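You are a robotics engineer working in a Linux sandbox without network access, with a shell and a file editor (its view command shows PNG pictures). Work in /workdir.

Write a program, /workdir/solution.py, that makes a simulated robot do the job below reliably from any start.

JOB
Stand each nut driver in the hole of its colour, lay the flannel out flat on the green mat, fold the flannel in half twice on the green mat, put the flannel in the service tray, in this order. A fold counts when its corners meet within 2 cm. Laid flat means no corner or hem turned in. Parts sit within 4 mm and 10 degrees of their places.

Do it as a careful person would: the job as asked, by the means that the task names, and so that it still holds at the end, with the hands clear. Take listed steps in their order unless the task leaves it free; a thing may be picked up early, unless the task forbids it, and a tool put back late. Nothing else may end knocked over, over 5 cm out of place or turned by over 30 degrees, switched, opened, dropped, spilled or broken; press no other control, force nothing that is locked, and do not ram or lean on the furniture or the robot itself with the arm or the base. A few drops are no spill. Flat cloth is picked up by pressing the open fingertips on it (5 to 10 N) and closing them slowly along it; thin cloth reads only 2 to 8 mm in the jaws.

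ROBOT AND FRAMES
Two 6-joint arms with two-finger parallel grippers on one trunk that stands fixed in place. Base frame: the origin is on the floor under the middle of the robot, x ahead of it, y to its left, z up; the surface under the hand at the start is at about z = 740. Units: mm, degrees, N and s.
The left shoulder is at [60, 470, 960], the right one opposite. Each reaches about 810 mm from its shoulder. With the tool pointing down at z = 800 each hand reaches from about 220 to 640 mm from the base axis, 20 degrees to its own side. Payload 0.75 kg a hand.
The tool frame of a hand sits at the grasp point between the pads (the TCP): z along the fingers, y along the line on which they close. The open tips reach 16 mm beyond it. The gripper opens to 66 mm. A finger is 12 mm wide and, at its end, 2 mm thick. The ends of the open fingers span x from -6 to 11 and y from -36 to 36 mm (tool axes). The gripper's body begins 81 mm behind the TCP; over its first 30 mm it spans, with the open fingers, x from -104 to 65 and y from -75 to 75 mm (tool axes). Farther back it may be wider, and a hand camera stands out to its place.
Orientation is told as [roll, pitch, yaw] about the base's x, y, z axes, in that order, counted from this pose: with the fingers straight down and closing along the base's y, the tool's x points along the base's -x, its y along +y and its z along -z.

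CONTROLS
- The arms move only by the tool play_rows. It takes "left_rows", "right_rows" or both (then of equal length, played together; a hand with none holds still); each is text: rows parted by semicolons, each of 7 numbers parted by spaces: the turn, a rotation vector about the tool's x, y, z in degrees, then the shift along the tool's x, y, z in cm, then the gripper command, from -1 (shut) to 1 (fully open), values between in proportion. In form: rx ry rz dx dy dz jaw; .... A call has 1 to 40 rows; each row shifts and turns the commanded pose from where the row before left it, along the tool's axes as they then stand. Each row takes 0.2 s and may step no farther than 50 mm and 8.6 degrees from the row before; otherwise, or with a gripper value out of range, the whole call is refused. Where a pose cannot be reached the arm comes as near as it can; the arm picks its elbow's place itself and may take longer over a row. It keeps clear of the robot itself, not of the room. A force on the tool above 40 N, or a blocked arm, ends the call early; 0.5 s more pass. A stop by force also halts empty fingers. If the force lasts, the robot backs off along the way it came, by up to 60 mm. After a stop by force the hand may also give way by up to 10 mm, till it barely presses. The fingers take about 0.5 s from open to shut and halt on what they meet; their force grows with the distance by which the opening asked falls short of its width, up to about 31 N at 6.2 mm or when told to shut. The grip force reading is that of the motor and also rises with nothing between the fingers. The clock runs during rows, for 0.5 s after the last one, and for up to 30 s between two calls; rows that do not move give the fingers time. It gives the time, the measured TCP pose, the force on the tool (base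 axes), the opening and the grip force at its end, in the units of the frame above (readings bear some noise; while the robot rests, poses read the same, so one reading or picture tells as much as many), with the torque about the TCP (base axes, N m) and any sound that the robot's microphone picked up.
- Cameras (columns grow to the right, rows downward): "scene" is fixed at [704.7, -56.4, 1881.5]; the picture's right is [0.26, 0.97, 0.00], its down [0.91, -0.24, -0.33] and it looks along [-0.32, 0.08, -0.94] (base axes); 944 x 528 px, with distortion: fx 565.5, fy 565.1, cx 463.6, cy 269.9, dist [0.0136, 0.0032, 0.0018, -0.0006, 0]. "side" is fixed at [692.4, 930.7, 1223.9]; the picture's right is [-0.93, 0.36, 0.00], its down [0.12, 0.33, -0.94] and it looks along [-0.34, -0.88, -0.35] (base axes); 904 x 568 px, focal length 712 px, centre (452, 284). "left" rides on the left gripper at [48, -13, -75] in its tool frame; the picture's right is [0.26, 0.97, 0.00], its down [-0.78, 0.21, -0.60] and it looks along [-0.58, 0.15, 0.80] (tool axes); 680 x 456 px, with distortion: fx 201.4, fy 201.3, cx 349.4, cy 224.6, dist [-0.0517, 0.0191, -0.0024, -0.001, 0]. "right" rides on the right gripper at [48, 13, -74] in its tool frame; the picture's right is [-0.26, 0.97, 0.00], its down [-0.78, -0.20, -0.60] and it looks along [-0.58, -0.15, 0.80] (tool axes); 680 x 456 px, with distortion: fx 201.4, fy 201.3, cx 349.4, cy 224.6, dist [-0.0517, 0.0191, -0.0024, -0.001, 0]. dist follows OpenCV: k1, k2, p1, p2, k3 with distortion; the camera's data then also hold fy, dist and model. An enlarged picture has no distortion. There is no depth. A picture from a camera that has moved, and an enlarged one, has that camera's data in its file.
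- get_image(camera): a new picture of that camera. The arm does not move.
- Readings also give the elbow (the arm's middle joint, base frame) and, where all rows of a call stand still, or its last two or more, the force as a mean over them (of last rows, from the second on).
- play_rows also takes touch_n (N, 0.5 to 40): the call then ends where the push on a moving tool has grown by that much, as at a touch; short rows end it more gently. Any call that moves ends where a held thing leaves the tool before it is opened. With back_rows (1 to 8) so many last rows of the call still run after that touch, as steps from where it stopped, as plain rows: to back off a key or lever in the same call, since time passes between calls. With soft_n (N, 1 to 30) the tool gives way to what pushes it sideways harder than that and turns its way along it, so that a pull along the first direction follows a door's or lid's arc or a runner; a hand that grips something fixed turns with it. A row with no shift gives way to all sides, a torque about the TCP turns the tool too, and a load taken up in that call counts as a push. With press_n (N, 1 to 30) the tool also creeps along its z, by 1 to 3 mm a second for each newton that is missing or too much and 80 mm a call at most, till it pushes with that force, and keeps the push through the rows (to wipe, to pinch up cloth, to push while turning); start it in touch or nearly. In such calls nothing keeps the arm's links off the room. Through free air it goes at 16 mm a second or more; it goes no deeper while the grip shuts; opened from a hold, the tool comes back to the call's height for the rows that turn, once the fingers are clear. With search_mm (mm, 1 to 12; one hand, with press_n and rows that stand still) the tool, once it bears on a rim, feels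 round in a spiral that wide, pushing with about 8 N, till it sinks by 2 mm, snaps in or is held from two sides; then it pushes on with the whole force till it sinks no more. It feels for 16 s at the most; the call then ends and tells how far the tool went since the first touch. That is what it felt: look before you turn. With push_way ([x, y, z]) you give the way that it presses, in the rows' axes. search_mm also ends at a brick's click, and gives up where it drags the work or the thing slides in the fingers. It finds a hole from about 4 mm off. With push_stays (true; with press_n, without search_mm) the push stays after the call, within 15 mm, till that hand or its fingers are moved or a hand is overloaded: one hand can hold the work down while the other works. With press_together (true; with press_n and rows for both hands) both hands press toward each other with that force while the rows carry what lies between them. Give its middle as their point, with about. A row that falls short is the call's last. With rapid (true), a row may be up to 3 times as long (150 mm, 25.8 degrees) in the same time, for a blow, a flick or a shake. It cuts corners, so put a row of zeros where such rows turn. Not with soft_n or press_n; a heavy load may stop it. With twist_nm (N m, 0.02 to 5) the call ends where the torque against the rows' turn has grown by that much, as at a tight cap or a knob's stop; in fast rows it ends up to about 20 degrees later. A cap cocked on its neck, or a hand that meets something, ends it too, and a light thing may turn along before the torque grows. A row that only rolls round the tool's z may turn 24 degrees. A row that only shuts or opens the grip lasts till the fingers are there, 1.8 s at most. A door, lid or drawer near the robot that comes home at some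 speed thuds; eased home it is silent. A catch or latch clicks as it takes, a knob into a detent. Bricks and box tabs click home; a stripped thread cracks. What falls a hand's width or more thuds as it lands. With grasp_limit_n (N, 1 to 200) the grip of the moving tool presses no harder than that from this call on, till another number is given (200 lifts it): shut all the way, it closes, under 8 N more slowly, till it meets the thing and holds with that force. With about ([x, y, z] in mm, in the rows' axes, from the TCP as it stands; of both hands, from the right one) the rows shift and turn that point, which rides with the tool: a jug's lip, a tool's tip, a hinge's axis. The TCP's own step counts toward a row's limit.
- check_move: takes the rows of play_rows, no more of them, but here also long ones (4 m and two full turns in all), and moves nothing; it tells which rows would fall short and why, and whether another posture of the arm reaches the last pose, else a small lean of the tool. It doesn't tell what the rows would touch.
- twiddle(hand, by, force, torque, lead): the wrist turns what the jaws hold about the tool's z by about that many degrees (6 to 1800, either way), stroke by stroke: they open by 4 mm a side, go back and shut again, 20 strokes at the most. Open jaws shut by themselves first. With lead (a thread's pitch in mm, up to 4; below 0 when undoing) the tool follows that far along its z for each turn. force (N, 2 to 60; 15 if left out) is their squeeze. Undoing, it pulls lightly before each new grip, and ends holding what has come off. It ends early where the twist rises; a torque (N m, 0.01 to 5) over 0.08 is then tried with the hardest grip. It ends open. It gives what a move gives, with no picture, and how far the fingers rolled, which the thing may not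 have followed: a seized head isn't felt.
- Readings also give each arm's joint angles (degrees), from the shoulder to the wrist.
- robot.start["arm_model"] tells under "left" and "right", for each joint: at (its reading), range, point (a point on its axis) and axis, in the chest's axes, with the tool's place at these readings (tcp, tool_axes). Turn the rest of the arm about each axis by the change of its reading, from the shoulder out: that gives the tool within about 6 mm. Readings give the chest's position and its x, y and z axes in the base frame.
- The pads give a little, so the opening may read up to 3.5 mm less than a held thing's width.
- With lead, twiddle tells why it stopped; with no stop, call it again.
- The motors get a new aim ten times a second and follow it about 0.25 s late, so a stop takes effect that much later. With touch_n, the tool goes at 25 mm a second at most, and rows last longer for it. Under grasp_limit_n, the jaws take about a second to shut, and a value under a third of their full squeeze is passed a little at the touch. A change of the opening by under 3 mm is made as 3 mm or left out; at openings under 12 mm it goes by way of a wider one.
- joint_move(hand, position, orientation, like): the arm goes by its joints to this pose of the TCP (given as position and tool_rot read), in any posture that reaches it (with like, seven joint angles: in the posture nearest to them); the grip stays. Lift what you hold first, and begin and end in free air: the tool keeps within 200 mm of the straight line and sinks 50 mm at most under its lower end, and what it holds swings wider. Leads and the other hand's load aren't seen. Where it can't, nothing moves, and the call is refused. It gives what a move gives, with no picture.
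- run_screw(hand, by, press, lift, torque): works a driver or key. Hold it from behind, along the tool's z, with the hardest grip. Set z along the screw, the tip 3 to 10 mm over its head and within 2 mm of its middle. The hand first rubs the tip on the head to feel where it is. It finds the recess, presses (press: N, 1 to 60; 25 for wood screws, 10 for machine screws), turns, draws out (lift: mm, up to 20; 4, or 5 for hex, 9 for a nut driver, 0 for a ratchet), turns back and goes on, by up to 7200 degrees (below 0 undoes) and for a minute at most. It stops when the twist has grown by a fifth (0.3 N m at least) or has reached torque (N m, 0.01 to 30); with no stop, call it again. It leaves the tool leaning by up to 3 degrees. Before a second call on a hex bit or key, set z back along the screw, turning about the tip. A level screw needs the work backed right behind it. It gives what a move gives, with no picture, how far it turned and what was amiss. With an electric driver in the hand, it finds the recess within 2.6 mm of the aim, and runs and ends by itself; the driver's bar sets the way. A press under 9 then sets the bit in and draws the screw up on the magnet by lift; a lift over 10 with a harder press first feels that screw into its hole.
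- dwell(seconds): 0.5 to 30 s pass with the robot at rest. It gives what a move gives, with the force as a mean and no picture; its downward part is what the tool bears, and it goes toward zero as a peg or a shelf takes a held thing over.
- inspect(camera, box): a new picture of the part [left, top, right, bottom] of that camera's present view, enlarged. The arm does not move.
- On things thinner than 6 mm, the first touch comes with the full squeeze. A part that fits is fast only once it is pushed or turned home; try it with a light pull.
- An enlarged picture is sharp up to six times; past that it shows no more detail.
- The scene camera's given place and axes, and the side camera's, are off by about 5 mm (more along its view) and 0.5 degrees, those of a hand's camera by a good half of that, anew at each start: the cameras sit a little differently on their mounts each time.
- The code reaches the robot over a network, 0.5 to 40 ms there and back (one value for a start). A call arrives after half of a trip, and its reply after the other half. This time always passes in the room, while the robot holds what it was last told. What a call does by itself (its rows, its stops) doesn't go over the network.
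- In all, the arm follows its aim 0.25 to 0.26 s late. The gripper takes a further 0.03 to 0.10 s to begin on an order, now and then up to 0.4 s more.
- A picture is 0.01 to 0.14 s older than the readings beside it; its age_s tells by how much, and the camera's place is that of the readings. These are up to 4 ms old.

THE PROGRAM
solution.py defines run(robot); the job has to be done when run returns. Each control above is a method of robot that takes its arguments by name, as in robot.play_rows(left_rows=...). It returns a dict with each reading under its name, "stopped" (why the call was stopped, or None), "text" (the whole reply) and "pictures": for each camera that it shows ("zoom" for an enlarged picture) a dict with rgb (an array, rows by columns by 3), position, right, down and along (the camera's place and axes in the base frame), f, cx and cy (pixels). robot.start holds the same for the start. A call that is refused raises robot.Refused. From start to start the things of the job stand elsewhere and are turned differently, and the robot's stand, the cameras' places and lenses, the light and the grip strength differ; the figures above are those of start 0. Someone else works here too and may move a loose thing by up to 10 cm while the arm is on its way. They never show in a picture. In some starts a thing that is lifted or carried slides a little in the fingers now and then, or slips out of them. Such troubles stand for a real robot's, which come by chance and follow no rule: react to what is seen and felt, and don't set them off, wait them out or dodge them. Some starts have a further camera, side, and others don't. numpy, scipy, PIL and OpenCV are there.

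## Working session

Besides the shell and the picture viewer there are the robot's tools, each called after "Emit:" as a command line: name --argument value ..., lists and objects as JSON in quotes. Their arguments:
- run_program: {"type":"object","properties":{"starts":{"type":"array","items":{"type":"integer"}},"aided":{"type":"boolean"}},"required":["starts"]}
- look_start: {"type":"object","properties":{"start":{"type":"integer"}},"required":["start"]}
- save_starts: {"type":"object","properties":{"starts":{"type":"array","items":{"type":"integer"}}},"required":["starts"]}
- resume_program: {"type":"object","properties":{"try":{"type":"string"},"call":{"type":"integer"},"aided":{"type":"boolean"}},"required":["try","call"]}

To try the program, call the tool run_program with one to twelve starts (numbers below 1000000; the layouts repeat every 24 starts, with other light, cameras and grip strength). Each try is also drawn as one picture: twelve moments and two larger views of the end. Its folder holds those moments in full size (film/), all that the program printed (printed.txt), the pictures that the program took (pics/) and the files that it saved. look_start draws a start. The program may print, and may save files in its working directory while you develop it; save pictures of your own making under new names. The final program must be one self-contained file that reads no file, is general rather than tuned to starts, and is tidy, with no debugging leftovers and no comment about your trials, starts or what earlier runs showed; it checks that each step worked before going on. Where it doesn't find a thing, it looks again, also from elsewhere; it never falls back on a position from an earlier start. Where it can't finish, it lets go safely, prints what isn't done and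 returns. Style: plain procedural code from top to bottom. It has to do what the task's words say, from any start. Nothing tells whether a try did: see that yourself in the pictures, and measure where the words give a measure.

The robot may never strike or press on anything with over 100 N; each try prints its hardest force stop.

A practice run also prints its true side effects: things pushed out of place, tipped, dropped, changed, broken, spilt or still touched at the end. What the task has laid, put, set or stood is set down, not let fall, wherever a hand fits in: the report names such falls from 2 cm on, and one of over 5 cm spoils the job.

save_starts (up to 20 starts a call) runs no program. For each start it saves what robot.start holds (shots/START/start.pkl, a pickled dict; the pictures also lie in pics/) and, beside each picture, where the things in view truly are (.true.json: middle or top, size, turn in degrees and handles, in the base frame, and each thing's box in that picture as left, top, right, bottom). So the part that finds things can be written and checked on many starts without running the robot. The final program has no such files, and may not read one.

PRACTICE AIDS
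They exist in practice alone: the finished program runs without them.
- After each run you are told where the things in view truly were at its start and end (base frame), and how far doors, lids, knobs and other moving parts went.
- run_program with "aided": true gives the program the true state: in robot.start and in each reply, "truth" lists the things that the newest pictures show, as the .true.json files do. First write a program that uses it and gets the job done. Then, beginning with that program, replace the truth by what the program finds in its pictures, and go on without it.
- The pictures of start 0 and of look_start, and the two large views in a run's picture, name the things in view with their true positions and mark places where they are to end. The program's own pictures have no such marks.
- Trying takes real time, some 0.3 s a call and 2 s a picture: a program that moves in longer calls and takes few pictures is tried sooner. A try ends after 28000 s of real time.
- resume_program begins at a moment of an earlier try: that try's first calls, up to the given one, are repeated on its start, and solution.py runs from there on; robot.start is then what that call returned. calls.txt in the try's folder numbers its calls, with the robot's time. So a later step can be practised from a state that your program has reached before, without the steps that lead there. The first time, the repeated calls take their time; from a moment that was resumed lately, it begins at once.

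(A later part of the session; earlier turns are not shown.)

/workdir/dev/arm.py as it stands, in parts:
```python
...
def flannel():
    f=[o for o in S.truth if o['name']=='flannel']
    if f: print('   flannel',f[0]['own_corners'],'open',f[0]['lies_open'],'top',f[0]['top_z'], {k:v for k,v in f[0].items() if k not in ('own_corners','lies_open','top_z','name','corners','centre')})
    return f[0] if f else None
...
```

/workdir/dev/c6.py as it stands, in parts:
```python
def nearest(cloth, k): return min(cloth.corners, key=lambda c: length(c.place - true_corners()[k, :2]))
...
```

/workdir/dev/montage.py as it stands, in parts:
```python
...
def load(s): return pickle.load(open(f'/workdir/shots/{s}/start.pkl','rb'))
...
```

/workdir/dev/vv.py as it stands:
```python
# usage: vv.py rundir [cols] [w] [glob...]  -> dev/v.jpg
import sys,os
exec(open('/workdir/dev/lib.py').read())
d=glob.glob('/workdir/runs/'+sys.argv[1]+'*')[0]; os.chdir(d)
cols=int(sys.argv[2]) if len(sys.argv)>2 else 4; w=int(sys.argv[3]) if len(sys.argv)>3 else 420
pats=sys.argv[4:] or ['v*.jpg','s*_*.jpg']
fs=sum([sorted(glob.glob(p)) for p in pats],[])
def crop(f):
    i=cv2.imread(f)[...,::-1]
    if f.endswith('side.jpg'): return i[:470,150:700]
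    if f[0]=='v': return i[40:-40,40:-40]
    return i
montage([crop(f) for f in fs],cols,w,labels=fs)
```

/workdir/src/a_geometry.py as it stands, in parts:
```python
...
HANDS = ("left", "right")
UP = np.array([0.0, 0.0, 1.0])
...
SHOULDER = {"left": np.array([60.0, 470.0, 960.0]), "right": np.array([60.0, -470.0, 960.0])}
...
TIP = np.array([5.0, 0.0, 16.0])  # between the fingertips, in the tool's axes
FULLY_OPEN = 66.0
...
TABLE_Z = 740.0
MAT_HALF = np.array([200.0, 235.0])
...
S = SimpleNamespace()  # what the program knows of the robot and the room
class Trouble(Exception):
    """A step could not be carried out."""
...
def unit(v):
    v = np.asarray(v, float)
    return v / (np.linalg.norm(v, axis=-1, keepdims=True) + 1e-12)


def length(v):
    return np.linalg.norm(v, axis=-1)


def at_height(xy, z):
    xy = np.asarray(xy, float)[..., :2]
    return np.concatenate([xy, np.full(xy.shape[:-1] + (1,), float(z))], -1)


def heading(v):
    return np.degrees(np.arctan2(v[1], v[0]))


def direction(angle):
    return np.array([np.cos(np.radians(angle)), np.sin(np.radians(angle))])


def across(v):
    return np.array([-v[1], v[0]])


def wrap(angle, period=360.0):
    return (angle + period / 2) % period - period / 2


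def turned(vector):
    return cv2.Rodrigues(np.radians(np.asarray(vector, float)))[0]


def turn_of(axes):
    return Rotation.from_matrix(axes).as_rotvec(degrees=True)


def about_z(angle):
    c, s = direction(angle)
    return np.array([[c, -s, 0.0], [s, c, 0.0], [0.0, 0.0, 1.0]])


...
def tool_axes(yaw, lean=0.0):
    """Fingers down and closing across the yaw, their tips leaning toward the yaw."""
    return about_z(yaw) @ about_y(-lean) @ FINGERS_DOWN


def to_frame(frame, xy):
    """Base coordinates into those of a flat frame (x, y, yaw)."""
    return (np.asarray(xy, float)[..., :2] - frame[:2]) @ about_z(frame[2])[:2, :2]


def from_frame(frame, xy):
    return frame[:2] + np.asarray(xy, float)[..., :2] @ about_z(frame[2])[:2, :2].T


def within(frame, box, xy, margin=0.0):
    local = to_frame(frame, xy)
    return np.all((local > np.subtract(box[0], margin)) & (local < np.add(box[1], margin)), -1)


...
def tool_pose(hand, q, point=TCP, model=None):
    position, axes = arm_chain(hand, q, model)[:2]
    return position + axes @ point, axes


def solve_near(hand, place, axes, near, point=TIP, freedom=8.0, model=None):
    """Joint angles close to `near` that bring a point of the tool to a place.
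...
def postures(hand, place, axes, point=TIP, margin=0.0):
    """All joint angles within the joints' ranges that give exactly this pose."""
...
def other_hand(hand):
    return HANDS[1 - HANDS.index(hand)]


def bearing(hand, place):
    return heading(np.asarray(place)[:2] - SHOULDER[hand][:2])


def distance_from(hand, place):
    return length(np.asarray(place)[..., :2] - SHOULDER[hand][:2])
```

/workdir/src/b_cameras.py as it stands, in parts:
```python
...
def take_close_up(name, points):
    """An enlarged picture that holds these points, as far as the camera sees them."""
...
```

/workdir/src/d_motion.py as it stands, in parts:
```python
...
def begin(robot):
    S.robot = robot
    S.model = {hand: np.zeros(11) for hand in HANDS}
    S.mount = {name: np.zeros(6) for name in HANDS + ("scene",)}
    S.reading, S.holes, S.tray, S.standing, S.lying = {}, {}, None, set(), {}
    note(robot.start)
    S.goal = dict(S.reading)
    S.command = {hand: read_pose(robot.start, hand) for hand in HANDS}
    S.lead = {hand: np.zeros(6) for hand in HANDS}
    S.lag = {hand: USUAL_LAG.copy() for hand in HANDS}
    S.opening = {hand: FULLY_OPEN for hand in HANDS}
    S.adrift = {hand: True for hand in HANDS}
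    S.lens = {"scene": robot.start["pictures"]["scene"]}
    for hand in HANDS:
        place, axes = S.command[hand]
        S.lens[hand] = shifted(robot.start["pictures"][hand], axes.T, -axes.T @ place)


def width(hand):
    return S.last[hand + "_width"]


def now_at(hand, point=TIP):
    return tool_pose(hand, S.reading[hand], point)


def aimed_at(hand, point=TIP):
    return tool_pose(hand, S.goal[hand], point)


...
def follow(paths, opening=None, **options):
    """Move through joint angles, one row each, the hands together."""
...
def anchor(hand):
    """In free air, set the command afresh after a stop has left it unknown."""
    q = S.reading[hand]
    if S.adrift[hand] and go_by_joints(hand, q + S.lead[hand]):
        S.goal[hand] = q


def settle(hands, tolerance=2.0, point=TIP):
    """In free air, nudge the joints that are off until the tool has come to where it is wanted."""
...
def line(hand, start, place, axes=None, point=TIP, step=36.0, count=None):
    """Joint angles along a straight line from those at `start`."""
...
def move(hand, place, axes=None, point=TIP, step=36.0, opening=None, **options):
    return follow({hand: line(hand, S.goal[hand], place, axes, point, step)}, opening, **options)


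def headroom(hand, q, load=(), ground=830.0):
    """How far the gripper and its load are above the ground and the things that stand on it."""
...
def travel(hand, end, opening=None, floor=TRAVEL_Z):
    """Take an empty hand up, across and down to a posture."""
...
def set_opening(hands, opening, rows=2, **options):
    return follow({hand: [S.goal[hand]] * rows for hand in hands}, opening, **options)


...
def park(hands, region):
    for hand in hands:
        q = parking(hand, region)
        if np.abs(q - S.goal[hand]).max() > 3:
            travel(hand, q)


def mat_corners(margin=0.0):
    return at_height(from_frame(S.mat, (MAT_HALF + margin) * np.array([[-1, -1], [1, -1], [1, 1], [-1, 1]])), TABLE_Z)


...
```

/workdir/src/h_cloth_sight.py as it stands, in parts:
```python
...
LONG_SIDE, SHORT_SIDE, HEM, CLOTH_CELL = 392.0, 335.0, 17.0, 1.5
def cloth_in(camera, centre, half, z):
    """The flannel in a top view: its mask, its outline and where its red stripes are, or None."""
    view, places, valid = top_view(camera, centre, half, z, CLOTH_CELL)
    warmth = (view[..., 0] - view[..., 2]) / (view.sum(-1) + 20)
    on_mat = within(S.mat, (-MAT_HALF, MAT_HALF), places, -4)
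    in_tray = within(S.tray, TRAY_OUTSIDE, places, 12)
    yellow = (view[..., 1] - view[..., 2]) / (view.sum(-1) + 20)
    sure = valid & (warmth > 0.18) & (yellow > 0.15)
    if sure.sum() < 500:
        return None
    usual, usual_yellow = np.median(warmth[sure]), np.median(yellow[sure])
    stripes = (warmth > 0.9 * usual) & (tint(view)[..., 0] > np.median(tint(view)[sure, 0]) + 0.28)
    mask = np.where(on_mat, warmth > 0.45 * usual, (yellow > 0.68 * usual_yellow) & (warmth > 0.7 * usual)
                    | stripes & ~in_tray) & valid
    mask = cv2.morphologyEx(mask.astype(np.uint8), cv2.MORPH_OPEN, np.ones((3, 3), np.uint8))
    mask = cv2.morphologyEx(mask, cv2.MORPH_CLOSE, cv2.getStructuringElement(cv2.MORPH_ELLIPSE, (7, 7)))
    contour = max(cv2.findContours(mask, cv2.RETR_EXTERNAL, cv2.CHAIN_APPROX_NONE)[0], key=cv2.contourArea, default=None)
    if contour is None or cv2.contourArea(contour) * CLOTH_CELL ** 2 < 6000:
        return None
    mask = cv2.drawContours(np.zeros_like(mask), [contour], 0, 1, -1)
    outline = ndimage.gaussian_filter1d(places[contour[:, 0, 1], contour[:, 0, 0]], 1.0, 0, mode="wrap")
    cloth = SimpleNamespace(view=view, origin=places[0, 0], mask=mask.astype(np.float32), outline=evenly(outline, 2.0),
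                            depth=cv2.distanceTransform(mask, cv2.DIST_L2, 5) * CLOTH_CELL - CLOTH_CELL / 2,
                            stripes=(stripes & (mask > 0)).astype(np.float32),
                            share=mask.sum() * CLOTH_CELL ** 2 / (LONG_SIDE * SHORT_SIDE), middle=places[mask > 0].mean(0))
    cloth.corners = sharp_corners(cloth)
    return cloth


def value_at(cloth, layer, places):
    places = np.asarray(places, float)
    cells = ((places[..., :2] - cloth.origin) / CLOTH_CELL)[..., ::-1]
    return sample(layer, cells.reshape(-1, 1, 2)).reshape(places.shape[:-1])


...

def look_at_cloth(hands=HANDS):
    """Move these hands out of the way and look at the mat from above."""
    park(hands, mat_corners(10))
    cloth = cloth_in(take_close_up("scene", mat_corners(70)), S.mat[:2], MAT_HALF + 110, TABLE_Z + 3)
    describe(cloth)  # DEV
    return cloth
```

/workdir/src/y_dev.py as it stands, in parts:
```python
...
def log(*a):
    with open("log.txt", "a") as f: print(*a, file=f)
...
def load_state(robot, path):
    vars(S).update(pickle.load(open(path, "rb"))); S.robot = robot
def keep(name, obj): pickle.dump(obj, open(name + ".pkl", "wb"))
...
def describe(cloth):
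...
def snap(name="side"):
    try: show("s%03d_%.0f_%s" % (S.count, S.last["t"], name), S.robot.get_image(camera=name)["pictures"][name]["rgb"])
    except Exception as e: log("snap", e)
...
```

View /workdir/dev/v.jpg

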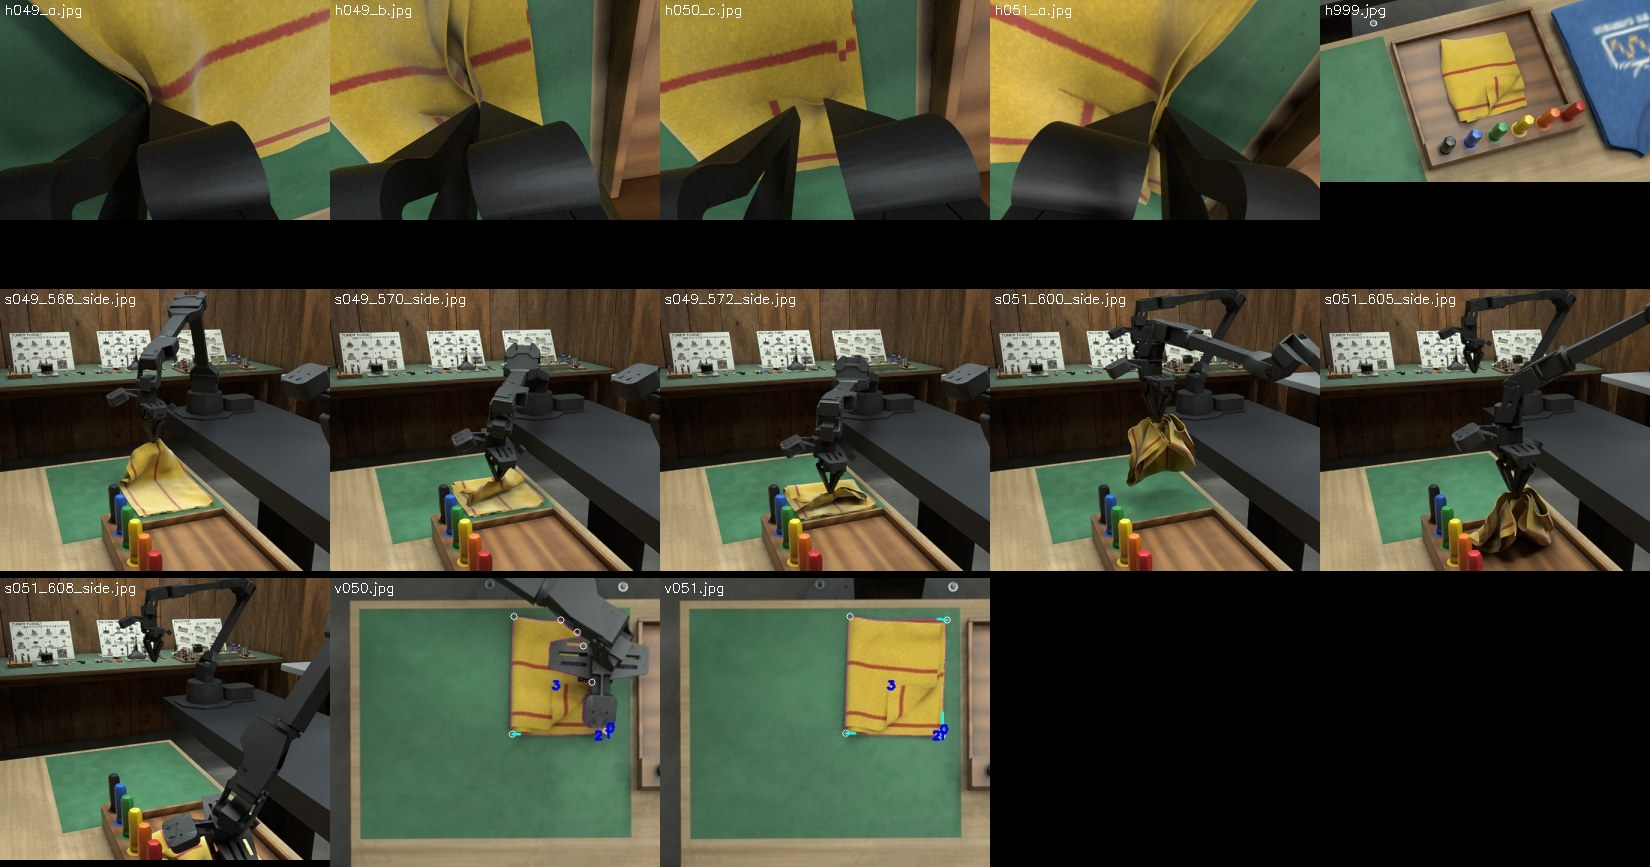

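```bash
cd /workdir
cat > src/i_cloth_moves.py <<'E'
# ---------------------------------------------------------------- handling the flannel

PINCH_OPENING, SWEEP_OPENING, HANDS_APART = 38.0, 44.0, 235.0


class Mishap(Trouble):
    """The flannel was missed or lost, and has to be looked at afresh."""


def reaching(hand, place, twist):
    """The posture at a place with the fingers leaning outward no more than is needed, or None."""
    for lean in range(0, 100, 2):
        axes = tool_axes(bearing(hand, place), lean) @ about_z(-twist)
        for q in postures(hand, place, axes, TIP, 1):
            if q[2] > 36 and abs(q[3]) < 90:
                return q
    return None


def reach_at(hand, height):
    """How far from its shoulder a hand can carry the flannel at a height above the mat."""
    for radius in range(min(810, int(700 + height)), 500, -5):
        if reaching(hand, at_height(SHOULDER[hand][:2] + [radius, 0], TABLE_Z + height), 0) is not None:
            break
    return radius - 5.0


def yaw_of(hand):
    """Where the hand would face if its lean away from the shoulder were taken out."""
    place, axes = aimed_at(hand)
    side = at_height(across(direction(bearing(hand, place))), 0)
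    return bearing(hand, place) + np.degrees(np.arctan2(side @ -axes[:, 0], side @ axes[:, 1]))


def holds_cloth(hand):
    return 0.7 < width(hand) < 25 and S.opening[hand] == 0


def carry(paths):
    stopped = follow(paths)
    if stopped or not all(holds_cloth(hand) for hand in paths):
        raise Mishap(stopped or "the flannel has slipped out")


def glide(stations, yaws=None, step=26.0):
    """Carry the flannel through stations, each with a place for every hand, leaning as the reach needs."""
    routes = {hand: np.array([aimed_at(hand)[0]] + [station[hand] for station in stations]) for hand in stations[0]}
    run = np.r_[0, np.cumsum(np.max([length(np.diff(places, axis=0)) for places in routes.values()], 0) + 1e-6)]
    first = {hand: yaw_of(hand) for hand in routes}
    spin = {hand: wrap(yaws[hand] - first[hand]) if yaws else 0.0 for hand in routes}
    count = int(max(run[-1] / step, *(abs(angle) / 7 for angle in spin.values()))) + 1
    paths = {}
    for hand, places in routes.items():
        q, paths[hand] = S.goal[hand], []
        for share in np.arange(1, count + 1) / count:
            place = np.array([np.interp(share * run[-1], run, places[:, i]) for i in range(3)])
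            twist = np.clip(first[hand] + share * spin[hand] - bearing(hand, place), -150, 150)
            ideal, axes = reaching(hand, place, twist), tool_pose(hand, q)[1]
            turn = np.zeros(3) if ideal is None else turn_of(axes.T @ tool_pose(hand, ideal)[1])
            q = solve_near(hand, place, axes @ turned(turn * min(1.0, 14.0 / (length(turn) + 1e-9))), q)
            paths[hand].append(q)
    carry(paths)


def above_mat(place, height):
    return at_height(place, TABLE_Z + height)


def abreast(left, span, height, way=None):
    """A station with the left hand over a place and the right hand a span from it, by default along the mat."""
    way = S.mat[2] - 90 if way is None else way
    return {"left": above_mat(left, height), "right": above_mat(left[:2] + span * direction(way), height)}


def span_of(where=now_at):
    return length(where("left")[0] - where("right")[0])


def hang_up(left, height, yaws):
    """Raise the flannel that both hands hold and part them till it holds them back; returns their span."""
    start, gap = aimed_at("left")[0], aimed_at("right")[0] - aimed_at("left")[0]
    span, way = max(length(gap) - 20, HANDS_APART), heading(gap)
    glide([abreast(start[:2] + share ** 2 * (left - start[:2]), span, 60 + np.sqrt(share) * (height - 60),
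                   way + share * wrap(S.mat[2] - 90 - way)) for share in (0.1, 0.3, 0.5, 0.75, 1)], yaws)
    slack = np.clip(span - span_of(), -4, 4)
    while span_of(aimed_at) - span_of() < slack + 8 and span_of() < 450:
        glide([abreast(left, span_of(aimed_at) + 13, height)])
    log("SPAN", span_of())  # DEV
    return span_of() - 6


def tipped(axes, toward, angle):
    """These axes, turned so that the fingertips point more toward a heading."""
    return turned(angle * at_height(direction(toward - 90), 0)) @ axes


def low_pose(hand, spots, yaw, toward=0.0, tilt=0.0, ground=TABLE_Z):
    """The least lean with which the fingertips can touch the ground at these spots, or None."""
    outward = 1 if abs(wrap(yaw - bearing(hand, spots[0]))) <= 90 else -1
    for lean in range(0, 50, 4):
        axes = tipped(tool_axes(yaw, outward * lean), toward, tilt)
        options = [[q for q in postures(hand, at_height(spot, ground - 6), axes, TIP, 1)
                    if q[2] > 34 and abs(q[3]) < 100 and headroom(hand, q, ground=TABLE_Z - 20) > 0] for spot in spots]
        if all(options):
            return SimpleNamespace(hand=hand, spot=spots[0], yaw=yaw, lean=lean, axes=axes, posture=options[0][0])
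    return None


def facing(hand, place, line_heading):
    """Of the two ways along a line, the one that leads away from the shoulder."""
    return bearing(hand, place) + wrap(line_heading - bearing(hand, place), 180)


def plan_pinch(hand, cloth, target, shun=()):
    """Where and how both fingers can press on the cloth nearest to a target; None if out of reach."""
    grid = target + np.stack(np.mgrid[-60:61:2, -60:61:2], -1).reshape(-1, 2)
    grid = grid[within(S.mat, (-MAT_HALF, MAT_HALF), grid, -3)]
    feet = np.array([[x, y] for x in (-5, 5) for y in (-PINCH_OPENING / 2 - 1.5, PINCH_OPENING / 2 + 1.5)])
    plans = []
    for turn in np.arange(-90, 90, 7.5) if len(grid) else []:
        yaw = bearing(hand, target) + turn
        cramped = value_at(cloth, cloth.depth, grid[:, None] + from_frame(np.array([0, 0, yaw]), feet)).min(1) < 4
        plan = not cramped.all() and low_pose(hand, [grid[np.argmin(length(grid - target) + 1000 * cramped)]], yaw)
        if plan:
            plan.cost = length(plan.spot - target) + 0.25 * plan.lean + 0.04 * abs(turn)
            plan.cost += sum(max(0.0, 20 - 0.5 * abs(wrap(yaw - failed, 180))) for failed in shun)
            plans.append(plan)
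    return min(plans, key=lambda plan: plan.cost, default=None)


def plan_sweep(hand, edge, inward, tilt):
    """How one finger, on the mat before an edge, can sweep all layers up against the other; None if out of reach."""
    spots = [edge + inset * direction(inward) for inset in (SWEEP_OPENING / 2 - 6, SWEEP_OPENING - 6)]
    plan = low_pose(hand, spots, facing(hand, edge, inward + 90), inward, tilt)
    if plan:
        plan.end, plan.tilt = spots[1], tilt
    return plan


def hover(plan, cloth, opening, top):
    """Bring the open fingers over their spot; returns whether the flannel still lies as it was seen."""
    travel(plan.hand, line(plan.hand, plan.posture, above_mat(plan.spot, top + 20))[-1], opening, TABLE_Z + top + 80)
    settle([plan.hand], 2.5)
    return lies_as_before(cloth)


def close_on_cloth(plan, path, openings):
    """Shut the fingers while they press on the mat, and lift them a little; returns whether they hold the flannel."""
    hand = plan.hand
    follow({hand: [S.goal[hand]] * 2 + path + path[-1:]}, np.r_[openings[0], openings, 0],
           press_n=7.0, push_way=list(plan.axes.T @ -UP))
    log("grip", hand, plan.spot, "yaw %.0f lean %.0f" % (plan.yaw, plan.lean), "at", now_at(hand)[0], "w", width(hand), "g", S.last[hand + "_grasp_force"])  # DEV
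    move(hand, aimed_at(hand)[0] + 25 * UP, step=8)
    anchor(hand)
    log("HELD", "sweep" if hasattr(plan, "end") else "pinch", holds_cloth(hand), width(hand))  # DEV
    return holds_cloth(hand)


def pinch(plan, cloth, top=15.0):
    """Pinch up a ridge of the top layer."""
    if not hover(plan, cloth, PINCH_OPENING, top):
        return False
    move(plan.hand, above_mat(plan.spot, 2), plan.axes, step=7)
    return close_on_cloth(plan, [S.goal[plan.hand]] * 5, np.linspace(PINCH_OPENING, 0, 6))


def sweep(plan, cloth):
    """Take an edge, with all its layers, between the fingers."""
    if not hover(plan, cloth, SWEEP_OPENING, 15.0):
        return False
    move(plan.hand, above_mat(plan.spot, SWEEP_OPENING / 2 * np.sin(np.radians(plan.tilt)) + 1), plan.axes, step=7)
    path = line(plan.hand, S.goal[plan.hand], above_mat(plan.end, 1), count=8)
    return close_on_cloth(plan, path, np.linspace(SWEEP_OPENING, 0, 9))


def draw_off(shifts, step):
    follow({hand: line(hand, S.goal[hand], aimed_at(hand)[0] + shift, step=step) for hand, shift in shifts.items()})


def let_go(hands):
    """Open the fingers where they are and draw them up out of the cloth."""
    set_opening(hands, 30.0)
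    draw_off({hand: 60 * UP for hand in hands}, 15)


def lay_edge(ends, way, ground=TABLE_Z):
    """Put the held edge down at these places, tipping it over toward a heading, and slip the fingers off it."""
    poses = {}
    for hand, end in ends.items():
        yaw = yaw_of(hand) + wrap(way + 90 - yaw_of(hand), 180)
        options = (low_pose(hand, [end, end + 30 * direction(way)], yaw, way + 180, tilt, ground) for tilt in range(30, -41, -10))
        pose = next(filter(None, options), None)
        poses[hand] = (at_height(end, ground + 9), pose.axes if pose else None)
    count = max(len(line(hand, S.goal[hand], *poses[hand], step=11)) for hand in ends)
    carry({hand: line(hand, S.goal[hand], *poses[hand], count=count) for hand in ends})
    set_opening(list(ends), 15.0)
    draw_off({hand: at_height(30 * direction(way), 3) for hand in ends}, 8)
    draw_off({hand: 60 * UP for hand in ends}, 15)


def put_down():
    """After a mishap, lower whatever still hangs in the fingers on to the mat and let it go."""
    for _ in range(2):
        hands = [hand for hand in HANDS if holds_cloth(hand)]
        try:
            for hand in hands:
                anchor(hand)
            if len(hands) == 1:
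                hand = hands[0]
                spots = from_frame(S.mat, np.linspace([-30, 0], [-150, 190 if hand == "left" else -190], 20))
                spot = spots[np.argmax(distance_from(hand, spots) < 720)]
                glide([{hand: at_height(spot, max(aimed_at(hand)[0][2], TABLE_Z + 190))}, {hand: above_mat(spot, 50)}])
            elif hands:
                glide([abreast(from_frame(S.mat, [-120, 205]), span_of(), height) for height in (190, 50)])
            break
        except Mishap:
            continue
    let_go([hand for hand in HANDS if S.opening[hand] == 0] or HANDS)
E
cat > src/j_spreading.py <<'E'
# ---------------------------------------------------------------- spreading the flannel

LEFT_LINE = 212.0  # where the left hand passes along the mat


def along_long_edge(corner, place):
    """Whether a place seems to be the other end of the long edge that starts at this corner."""
    return corner.likeness > 0.5 and length(place - corner.place) < LONG_SIDE + 10 and \
        abs(wrap(corner.long - heading(place - corner.place))) < 25


def corner_plans(hand, cloth, partner=None, shun=()):
    """The corners that a hand can pinch, the best first, given where the other hand holds."""
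    plans = []
    for corner in cloth.corners:
        plan = plan_pinch(hand, cloth, corner.place, shun)
        if plan is None:
            continue
        plan.corner, plan.long_edge = corner, partner is not None and along_long_edge(corner, partner)
        plan.worth = corner.likeness + 0.5 * plan.long_edge - plan.cost / 150
        plan.worth += length(corner.place - (cloth.middle if partner is None else partner)) / 800
        if partner is None or length(plan.spot - partner) > HANDS_APART and \
                (plan.spot[1] - partner[1]) * (1 if hand == "left" else -1) > -60:
            plans.append(plan)
    return sorted(plans, key=lambda plan: -plan.worth)


def take_corner(hand, cloth=None, near=None):
    """Pinch the best corner in reach, or the one near a place; returns the plan that worked."""
    other, failed = other_hand(hand), []
    for _ in range(4):
        cloth = cloth or look_at_cloth([hand])
        plans = corner_plans(hand, cloth, aimed_at(other)[0][:2] if holds_cloth(other) else None, failed)
        if not plans:
            break
        plan = plans[0] if near is None else min(plans, key=lambda plan: length(plan.corner.place - near))
        log("take", hand, plan.corner.place, "likeness %.2f" % plan.corner.likeness, "long", plan.long_edge)  # DEV
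        if pinch(plan, cloth, 75.0 if cloth.share < 0.35 else 35.0):
            S.corner_side[hand] = plan.corner.inward - plan.yaw
            return plan
        cloth, failed = None, failed + [plan.yaw]
    raise Mishap("the %s hand found no corner to take" % hand)


def trail_out(cloth):
    """Hang the flannel from the right hand and drag it, so that its lowest corner trails to the left hand."""
    plan = take_corner("right", cloth)
    spots = from_frame(S.mat, np.linspace([-130, 180], [-130, 0], 19))
    tip = spots[np.argmax(distance_from("right", spots) < reach_at("right", 500))]
    end = from_frame(S.mat, [115, -195])
    stations = [(plan.spot, 160), (tip, 500), (tip + 0.15 * (end - tip), 440), (end, 50)]
    glide([{"right": above_mat(*station)} for station in stations[:2]], {"right": heading(tip - end) - S.corner_side["right"]})
    glide([{"right": above_mat(*station)} for station in stations[2:]])


def off_mat(places):
    return np.clip(np.abs(to_frame(S.mat, places)) - MAT_HALF + 15, 0, None).sum(-1)


def draw_in(span, hang, ear):
    """Lay the hanging flannel down toward the robot and free the right hand, in whose reach a corner then trails.

    That corner hangs so far below the hands, at this share of the way from the left hand to the right.
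    """
    starts = from_frame(S.mat, np.stack(np.mgrid[-170:171:10, -100:LEFT_LINE + 1:12], -1).reshape(-1, 2))
    high, low, run, options = reach_at("left", hang + 20), reach_at("left", 70), hang - 60, []
    for way in S.mat[2] + np.arange(120, 226, 15):
        gap, ends = span * direction(way + 90), starts + run * direction(way)
        excess = np.array([distance_from("left", starts) - high, distance_from("left", ends) - low,
                           distance_from("right", starts + gap) - high, distance_from("right", starts + ear * gap) - 660,
                           225 - ends[:, 0], to_frame(S.mat, ends)[:, 1] - LEFT_LINE - 10])
        cost = 3 * excess.clip(0).sum(0) + 2 * off_mat(starts + gap) + off_mat(ends + gap) + 0.3 * off_mat(ends)
        cost += 0.2 * abs(way - S.mat[2] - 180) + 0.02 * distance_from("left", starts)
        options.append((cost.min(), way, starts[cost.argmin()]))
    _, way, start = min(options, key=lambda option: option[0])
    station = lambda s, height: abreast(start + s * direction(way), span, height, way + 90)
    runs = np.linspace(run, 60, 20)
    shared = runs[np.argmax([off_mat(station(s, 0)["right"]) < 25 or s == 60 for s in runs])]
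    log("draw in", start, way, "run", run, shared)  # DEV
    glide([station(0, hang + 60), station(0, hang + 15), station(50, hang - 25), station(shared, hang + 10 - shared)], step=20)
    let_go(["right"])
    if shared < run:
        glide([{"left": station(run, hang + 10 - run)["left"]}])


def lay_away(span):
    """Lay the flannel that hangs by a long edge down away from the robot, so that its free edge lies nearest."""
    hang = SHORT_SIDE - 22
    station = lambda x, height: abreast(from_frame(S.mat, [x, LEFT_LINE - 10]), span, height)
    stations = [station(x, hang - 145 - x) for x in range(-110, 51, 20)]
    reach = reach_at("left", 150)
    glide([station(-165, hang + 35), station(-155, hang + 5)] +
          [each for each in stations if distance_from("left", each["left"]) < reach], step=18)
    let_go(HANDS)


def open_up(cloth):
    """Take the flannel by two corners and change grips till it can be laid down by a long edge."""
    lefts = [plan for plan in corner_plans("left", cloth) if plan.corner.likeness > 0.7 and
             any(other.corner.likeness > 0.7 for other in corner_plans("right", cloth, plan.spot))]
    if lefts and cloth.share > 0.4:
        take_corner("left", cloth, lefts[0].corner.place)
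        plan = take_corner("right")
    else:
        trail_out(cloth)
        plan = take_corner("left")
    for change in range(4):
        yaws = {hand: S.mat[2] + way - S.corner_side[hand] for hand, way in zip(HANDS, (-90, 90))}
        span = hang_up(from_frame(S.mat, [-140, LEFT_LINE - 10]), 400, yaws)
        snap()  # DEV
        if change == 3 or span < 400 and (plan.long_edge or span > SHORT_SIDE):
            return lay_away(span)
        if span < 400:
            draw_in(span, LONG_SIDE - 25, 0.0)
        else:
            draw_in(span, 250.0, 0.58)
        plan = take_corner("right")


def plan_hem_grip(hand, corner):
    """How to take a corner by its long edge."""
    return plan_sweep(hand, corner.place + 17 * direction(corner.long), 2 * corner.inward - corner.long, 4.5)


def long_edge_in_reach(cloth):
    """The corners, left and right, of a straight long edge that both hands can take, or None."""
    true = [corner for corner in cloth.corners if corner.likeness > 0.6]
    pairs = [(a, b) for a in true for b in true if a.place[1] > b.place[1] + 200 and cloth.share > 0.58
             and length(a.place - b.place) > LONG_SIDE - 35 and along_long_edge(a, b.place) and along_long_edge(b, a.place)
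             and plan_hem_grip("left", a) and plan_hem_grip("right", b)]
    return min(pairs, key=lambda pair: pair[0].place[0] + pair[1].place[0], default=None)


def take_hem(hand, cloth, corner):
    """Take a corner by its long edge; returns the hand's yaw against that edge."""
    for _ in range(4):
        cloth = cloth or look_at_cloth([hand])
        corner = min(cloth.corners, key=lambda seen: length(seen.place - corner.place))
        plan = corner.likeness > 0.4 and plan_hem_grip(hand, corner)
        if not plan:
            break
        if sweep(plan, cloth):
            return plan.yaw - corner.long
        cloth = None
    raise Mishap("the %s hand could not take the hem" % hand)


def lay_out(cloth, corners):
    """Hang the flannel up by a long edge and lay it flat toward the robot."""
    yaws = {"left": take_hem("left", cloth, corners[0]) + S.mat[2] - 90}
    yaws["right"] = take_hem("right", None, corners[1]) + S.mat[2] + 90
    hang, line_y = SHORT_SIDE - 12, LEFT_LINE - 6
    span = hang_up(from_frame(S.mat, [-60, line_y]), hang + 40, yaws)
    snap()  # DEV
    reach = reach_at("left", hang + 10)
    near = next(x for x in range(-170, -300, -5) if x == -295 or
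                distance_from("left", from_frame(S.mat, [x + hang + 20, line_y])) < reach)
    station = lambda x, height: abreast(from_frame(S.mat, [near + x, line_y]), span, height)
    glide([station(hang + 20, hang + 30)])
    glide([station(hang + 15, hang + 5), station(hang - 35, hang - 25), station(55, 60)], step=18)
    snap()  # DEV
    lay_edge(station(0, 0), S.mat[2] + 180)


def slide(cloth, shift):
    """Press two fingertips on the flat flannel near its leading edge and slide it along the mat."""
    spots = cloth.middle + np.arange(260, 0, -5)[:, None] * unit(shift)
    for spot in spots[value_at(cloth, cloth.depth, spots) > 30]:
        plan = low_pose("right", [spot, spot + shift], bearing("right", spot + shift))
        if plan:
            if hover(plan, cloth, FULLY_OPEN, 15.0):
                move("right", above_mat(spot, 2), step=7)
                path = line("right", S.goal["right"], above_mat(spot + shift, 2), step=6)
                follow({"right": [S.goal["right"]] * 2 + path}, press_n=4.0, push_way=list(plan.axes.T @ -UP))
                draw_off({"right": 50 * UP}, 12)
            return


def spread_flannel():
    """Get the flannel flat on the mat, a long edge toward the robot; returns how it then lies."""
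    for _ in range(16):
        cloth = look_at_cloth()
        try:
            corners = flat_corners(cloth)
            if corners is not None and abs(wrap(heading(corners[0] - corners[1]) - S.mat[2] - 90)) < 12:
                local = to_frame(S.mat, corners)
                if np.all(np.abs(local) < MAT_HALF + 2):
                    return cloth
                slide(cloth, from_frame(S.mat, [-15, 22]) - corners.mean(0))
            elif pair := long_edge_in_reach(cloth):
                lay_out(cloth, pair)
            else:
                open_up(cloth)
        except Mishap as mishap:
            log("MISHAP", mishap)  # DEV
            put_down()
    raise Trouble("the flannel could not be laid flat")


E
python3 - <<'E'
p='src/h_cloth_sight.py'; s=open(p).read()
s=s.replace("""    cloth = SimpleNamespace(view=view,""","""    ground = (mask == 0) & ((view[..., 1] > 1.12 * view[..., 0]) | (warmth > 0.06) & ~on_mat)
    cloth = SimpleNamespace(view=view, ground=ground,""")
a=s.index("def look_at_cloth")
s=s[:a]+'''def sides_of(corners):
    return length(np.roll(corners, -1, 0) - corners)


def four_corners(cloth):
    """The outermost points of an oblong outline, anticlockwise from the one nearest the mat's near left."""
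    sides = np.roll(cloth.outline, -10, 0) - cloth.outline
    turn = np.angle(np.sum(np.exp(4j * (np.arctan2(sides[:, 1], sides[:, 0]) - np.radians(S.mat[2])))), True) / 4
    corners = np.array([cloth.outline[np.argmax(cloth.outline @ direction(S.mat[2] + turn + way))]
                        for way in (135, 225, 315, 45)])
    for i, corner in enumerate(corners):
        seen = min(cloth.corners, key=lambda each: length(each.place - corner), default=None)
        if seen and seen.likeness > 0.6 and length(seen.place - corner) < 6:
            corners[i] = seen.place
    return corners


def flat_corners(cloth):
    """The four corners of the flannel if it lies flat with no corner or hem turned in, else None."""
    corners = four_corners(cloth)
    sides = sides_of(corners)
    whole = np.tile([LONG_SIDE, SHORT_SIDE] if sides[0] > sides[1] else [SHORT_SIDE, LONG_SIDE], 2)
    dent = max(cv2.pointPolygonTest(corners.astype(np.float32), tuple(point), True) for point in cloth.outline)
    likeness = [max((each.likeness for each in cloth.corners if length(each.place - corner) < 6), default=0) for corner in corners]
    log("flat?", sides - whole, "dent %.1f" % dent, np.array(likeness) * 10, "share %.3f" % cloth.share)  # DEV
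    return corners if min(likeness) > 0.6 and np.all(sides > whole - 11) and dent < 8 and cloth.share > 0.965 else None


def cloth_on_table():
    return cloth_in(take_close_up("scene", mat_corners(70)), S.mat[:2], MAT_HALF + 130, TABLE_Z + 3)


def look_at_cloth(hands=HANDS):
    """Move these hands out of the way and look at the mat from above."""
    park(hands, mat_corners(10))
    cloth = cloth_on_table()
    describe(cloth)  # DEV
    if cloth is None:
        raise Trouble("the flannel is not to be seen")
    return cloth


def lies_as_before(cloth):
    """Whether no part of the flannel has come on to ground that was bare."""
    now = cloth_on_table()
    bare = ndimage.binary_erosion(cloth.ground, iterations=5)
    if now is not None and np.sum(now.mask[bare]) * CLOTH_CELL ** 2 >= 900: log("MOVED", np.sum(now.mask[bare]) * CLOTH_CELL ** 2)  # DEV
    return now is not None and np.sum(now.mask[bare]) * CLOTH_CELL ** 2 < 900


'''
open(p,'w').write(s)
p='src/d_motion.py'; s=open(p).read()
s=s.replace("S.reading, S.holes, S.tray, S.standing, S.lying = {}, {}, None, set(), {}","S.reading, S.holes, S.tray, S.standing, S.lying, S.corner_side = {}, {}, None, set(), {}, {}")
open(p,'w').write(s)
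p='src/y_dev.py'; s=open(p).read()
s=s.replace("""    vars(S).update(pickle.load(open(path, "rb"))); S.robot = robot""","""    S.corner_side = {}; vars(S).update(pickle.load(open(path, "rb"))); S.robot = robot""")
open(p,'w').write(s)
E
sed -i 's/i\[40:-40,40:-40\]/i[50:-50,50:-30]/' dev/vv.py; cat dev/m2.py; cat src/e_survey.py | tail -32; grep -n "def stand_drivers" -A32 src/g_standing.py
```

```text
def run(robot):
    begin(robot); survey(); save_state("surveyed")
    stand_drivers()
    park(HANDS, tray_corners(60))
    take_close_up("scene", tray_corners(30))
    log("RESULT", [(o['name'][:3],o['centre'][1:],o['tilt']) for o in S.truth if 'driver' in o['name']])
    save_state("stood")
        S.mat = find_mat(camera)
        rings = np.array([middle for middle, _ in find_rings(camera, [550, 0], (400, 750))])
        if S.mat is not None and in_one_row(rings).sum() >= 3:
            break
        park(HANDS, everywhere + [-100, 0, 0])
    else:
        raise Trouble("the mat or the tray is not to be seen")
    S.tray = tray_frame(rings[in_one_row(rings)])
    park(HANDS, mat_corners())
    add_view(views, "scene")
    for attempt in range(3):
        for hand in HANDS:
            middle = np.clip(bearing(hand, S.mat), -52, 52)
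            for reach, turn, z, yaw, lean in MAT_VIEWS:
                place = SHOULDER[hand][:2] + (reach - 25 * attempt) * direction(middle + turn)
                look_from(views, hand, at_height(place, z + 25 * attempt), middle + turn + yaw, lean)
            for x, y, z, yaw, lean in RAIL_VIEWS if distance_from(hand, S.tray) < 850 else ():
                place = from_frame(S.tray, [x - 25 * attempt, y])
                look_from(views, hand, at_height(place, z), S.tray[2] + yaw, lean)
            park([hand], everywhere)
        sight_mat(views)
        fit_model(views)
        sight_mat(views)
        sight_holes(views)
        miss = fit_model(views)
        log("survey", "miss %.2f" % miss, S.mat, S.holes, S.model, S.mount, S.lag)  # DEV
        if S.holes and miss < 0.6:
            S.tray = tray_frame(np.array(list(S.holes.values())))
            return
    raise Trouble("the holes were not found, or the cameras could not be calibrated")


159:def stand_drivers():
160-    look_for_drivers()
161-    for _ in range(5):
162-        for colour in COLOURS:
163-            grip = colour not in S.standing and pick_up_driver(colour)
164-            if grip and not (grip.stands and stand_driver(colour, grip)):
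165-                log("FAILED", colour, width(grip.hand))  # DEV
166-                if holds_driver(grip.hand):
167-                    lay_driver(colour, grip)
168-                look_for_drivers()
169-        if len(S.standing) == len(COLOURS):
170-            return
171-
172-
```

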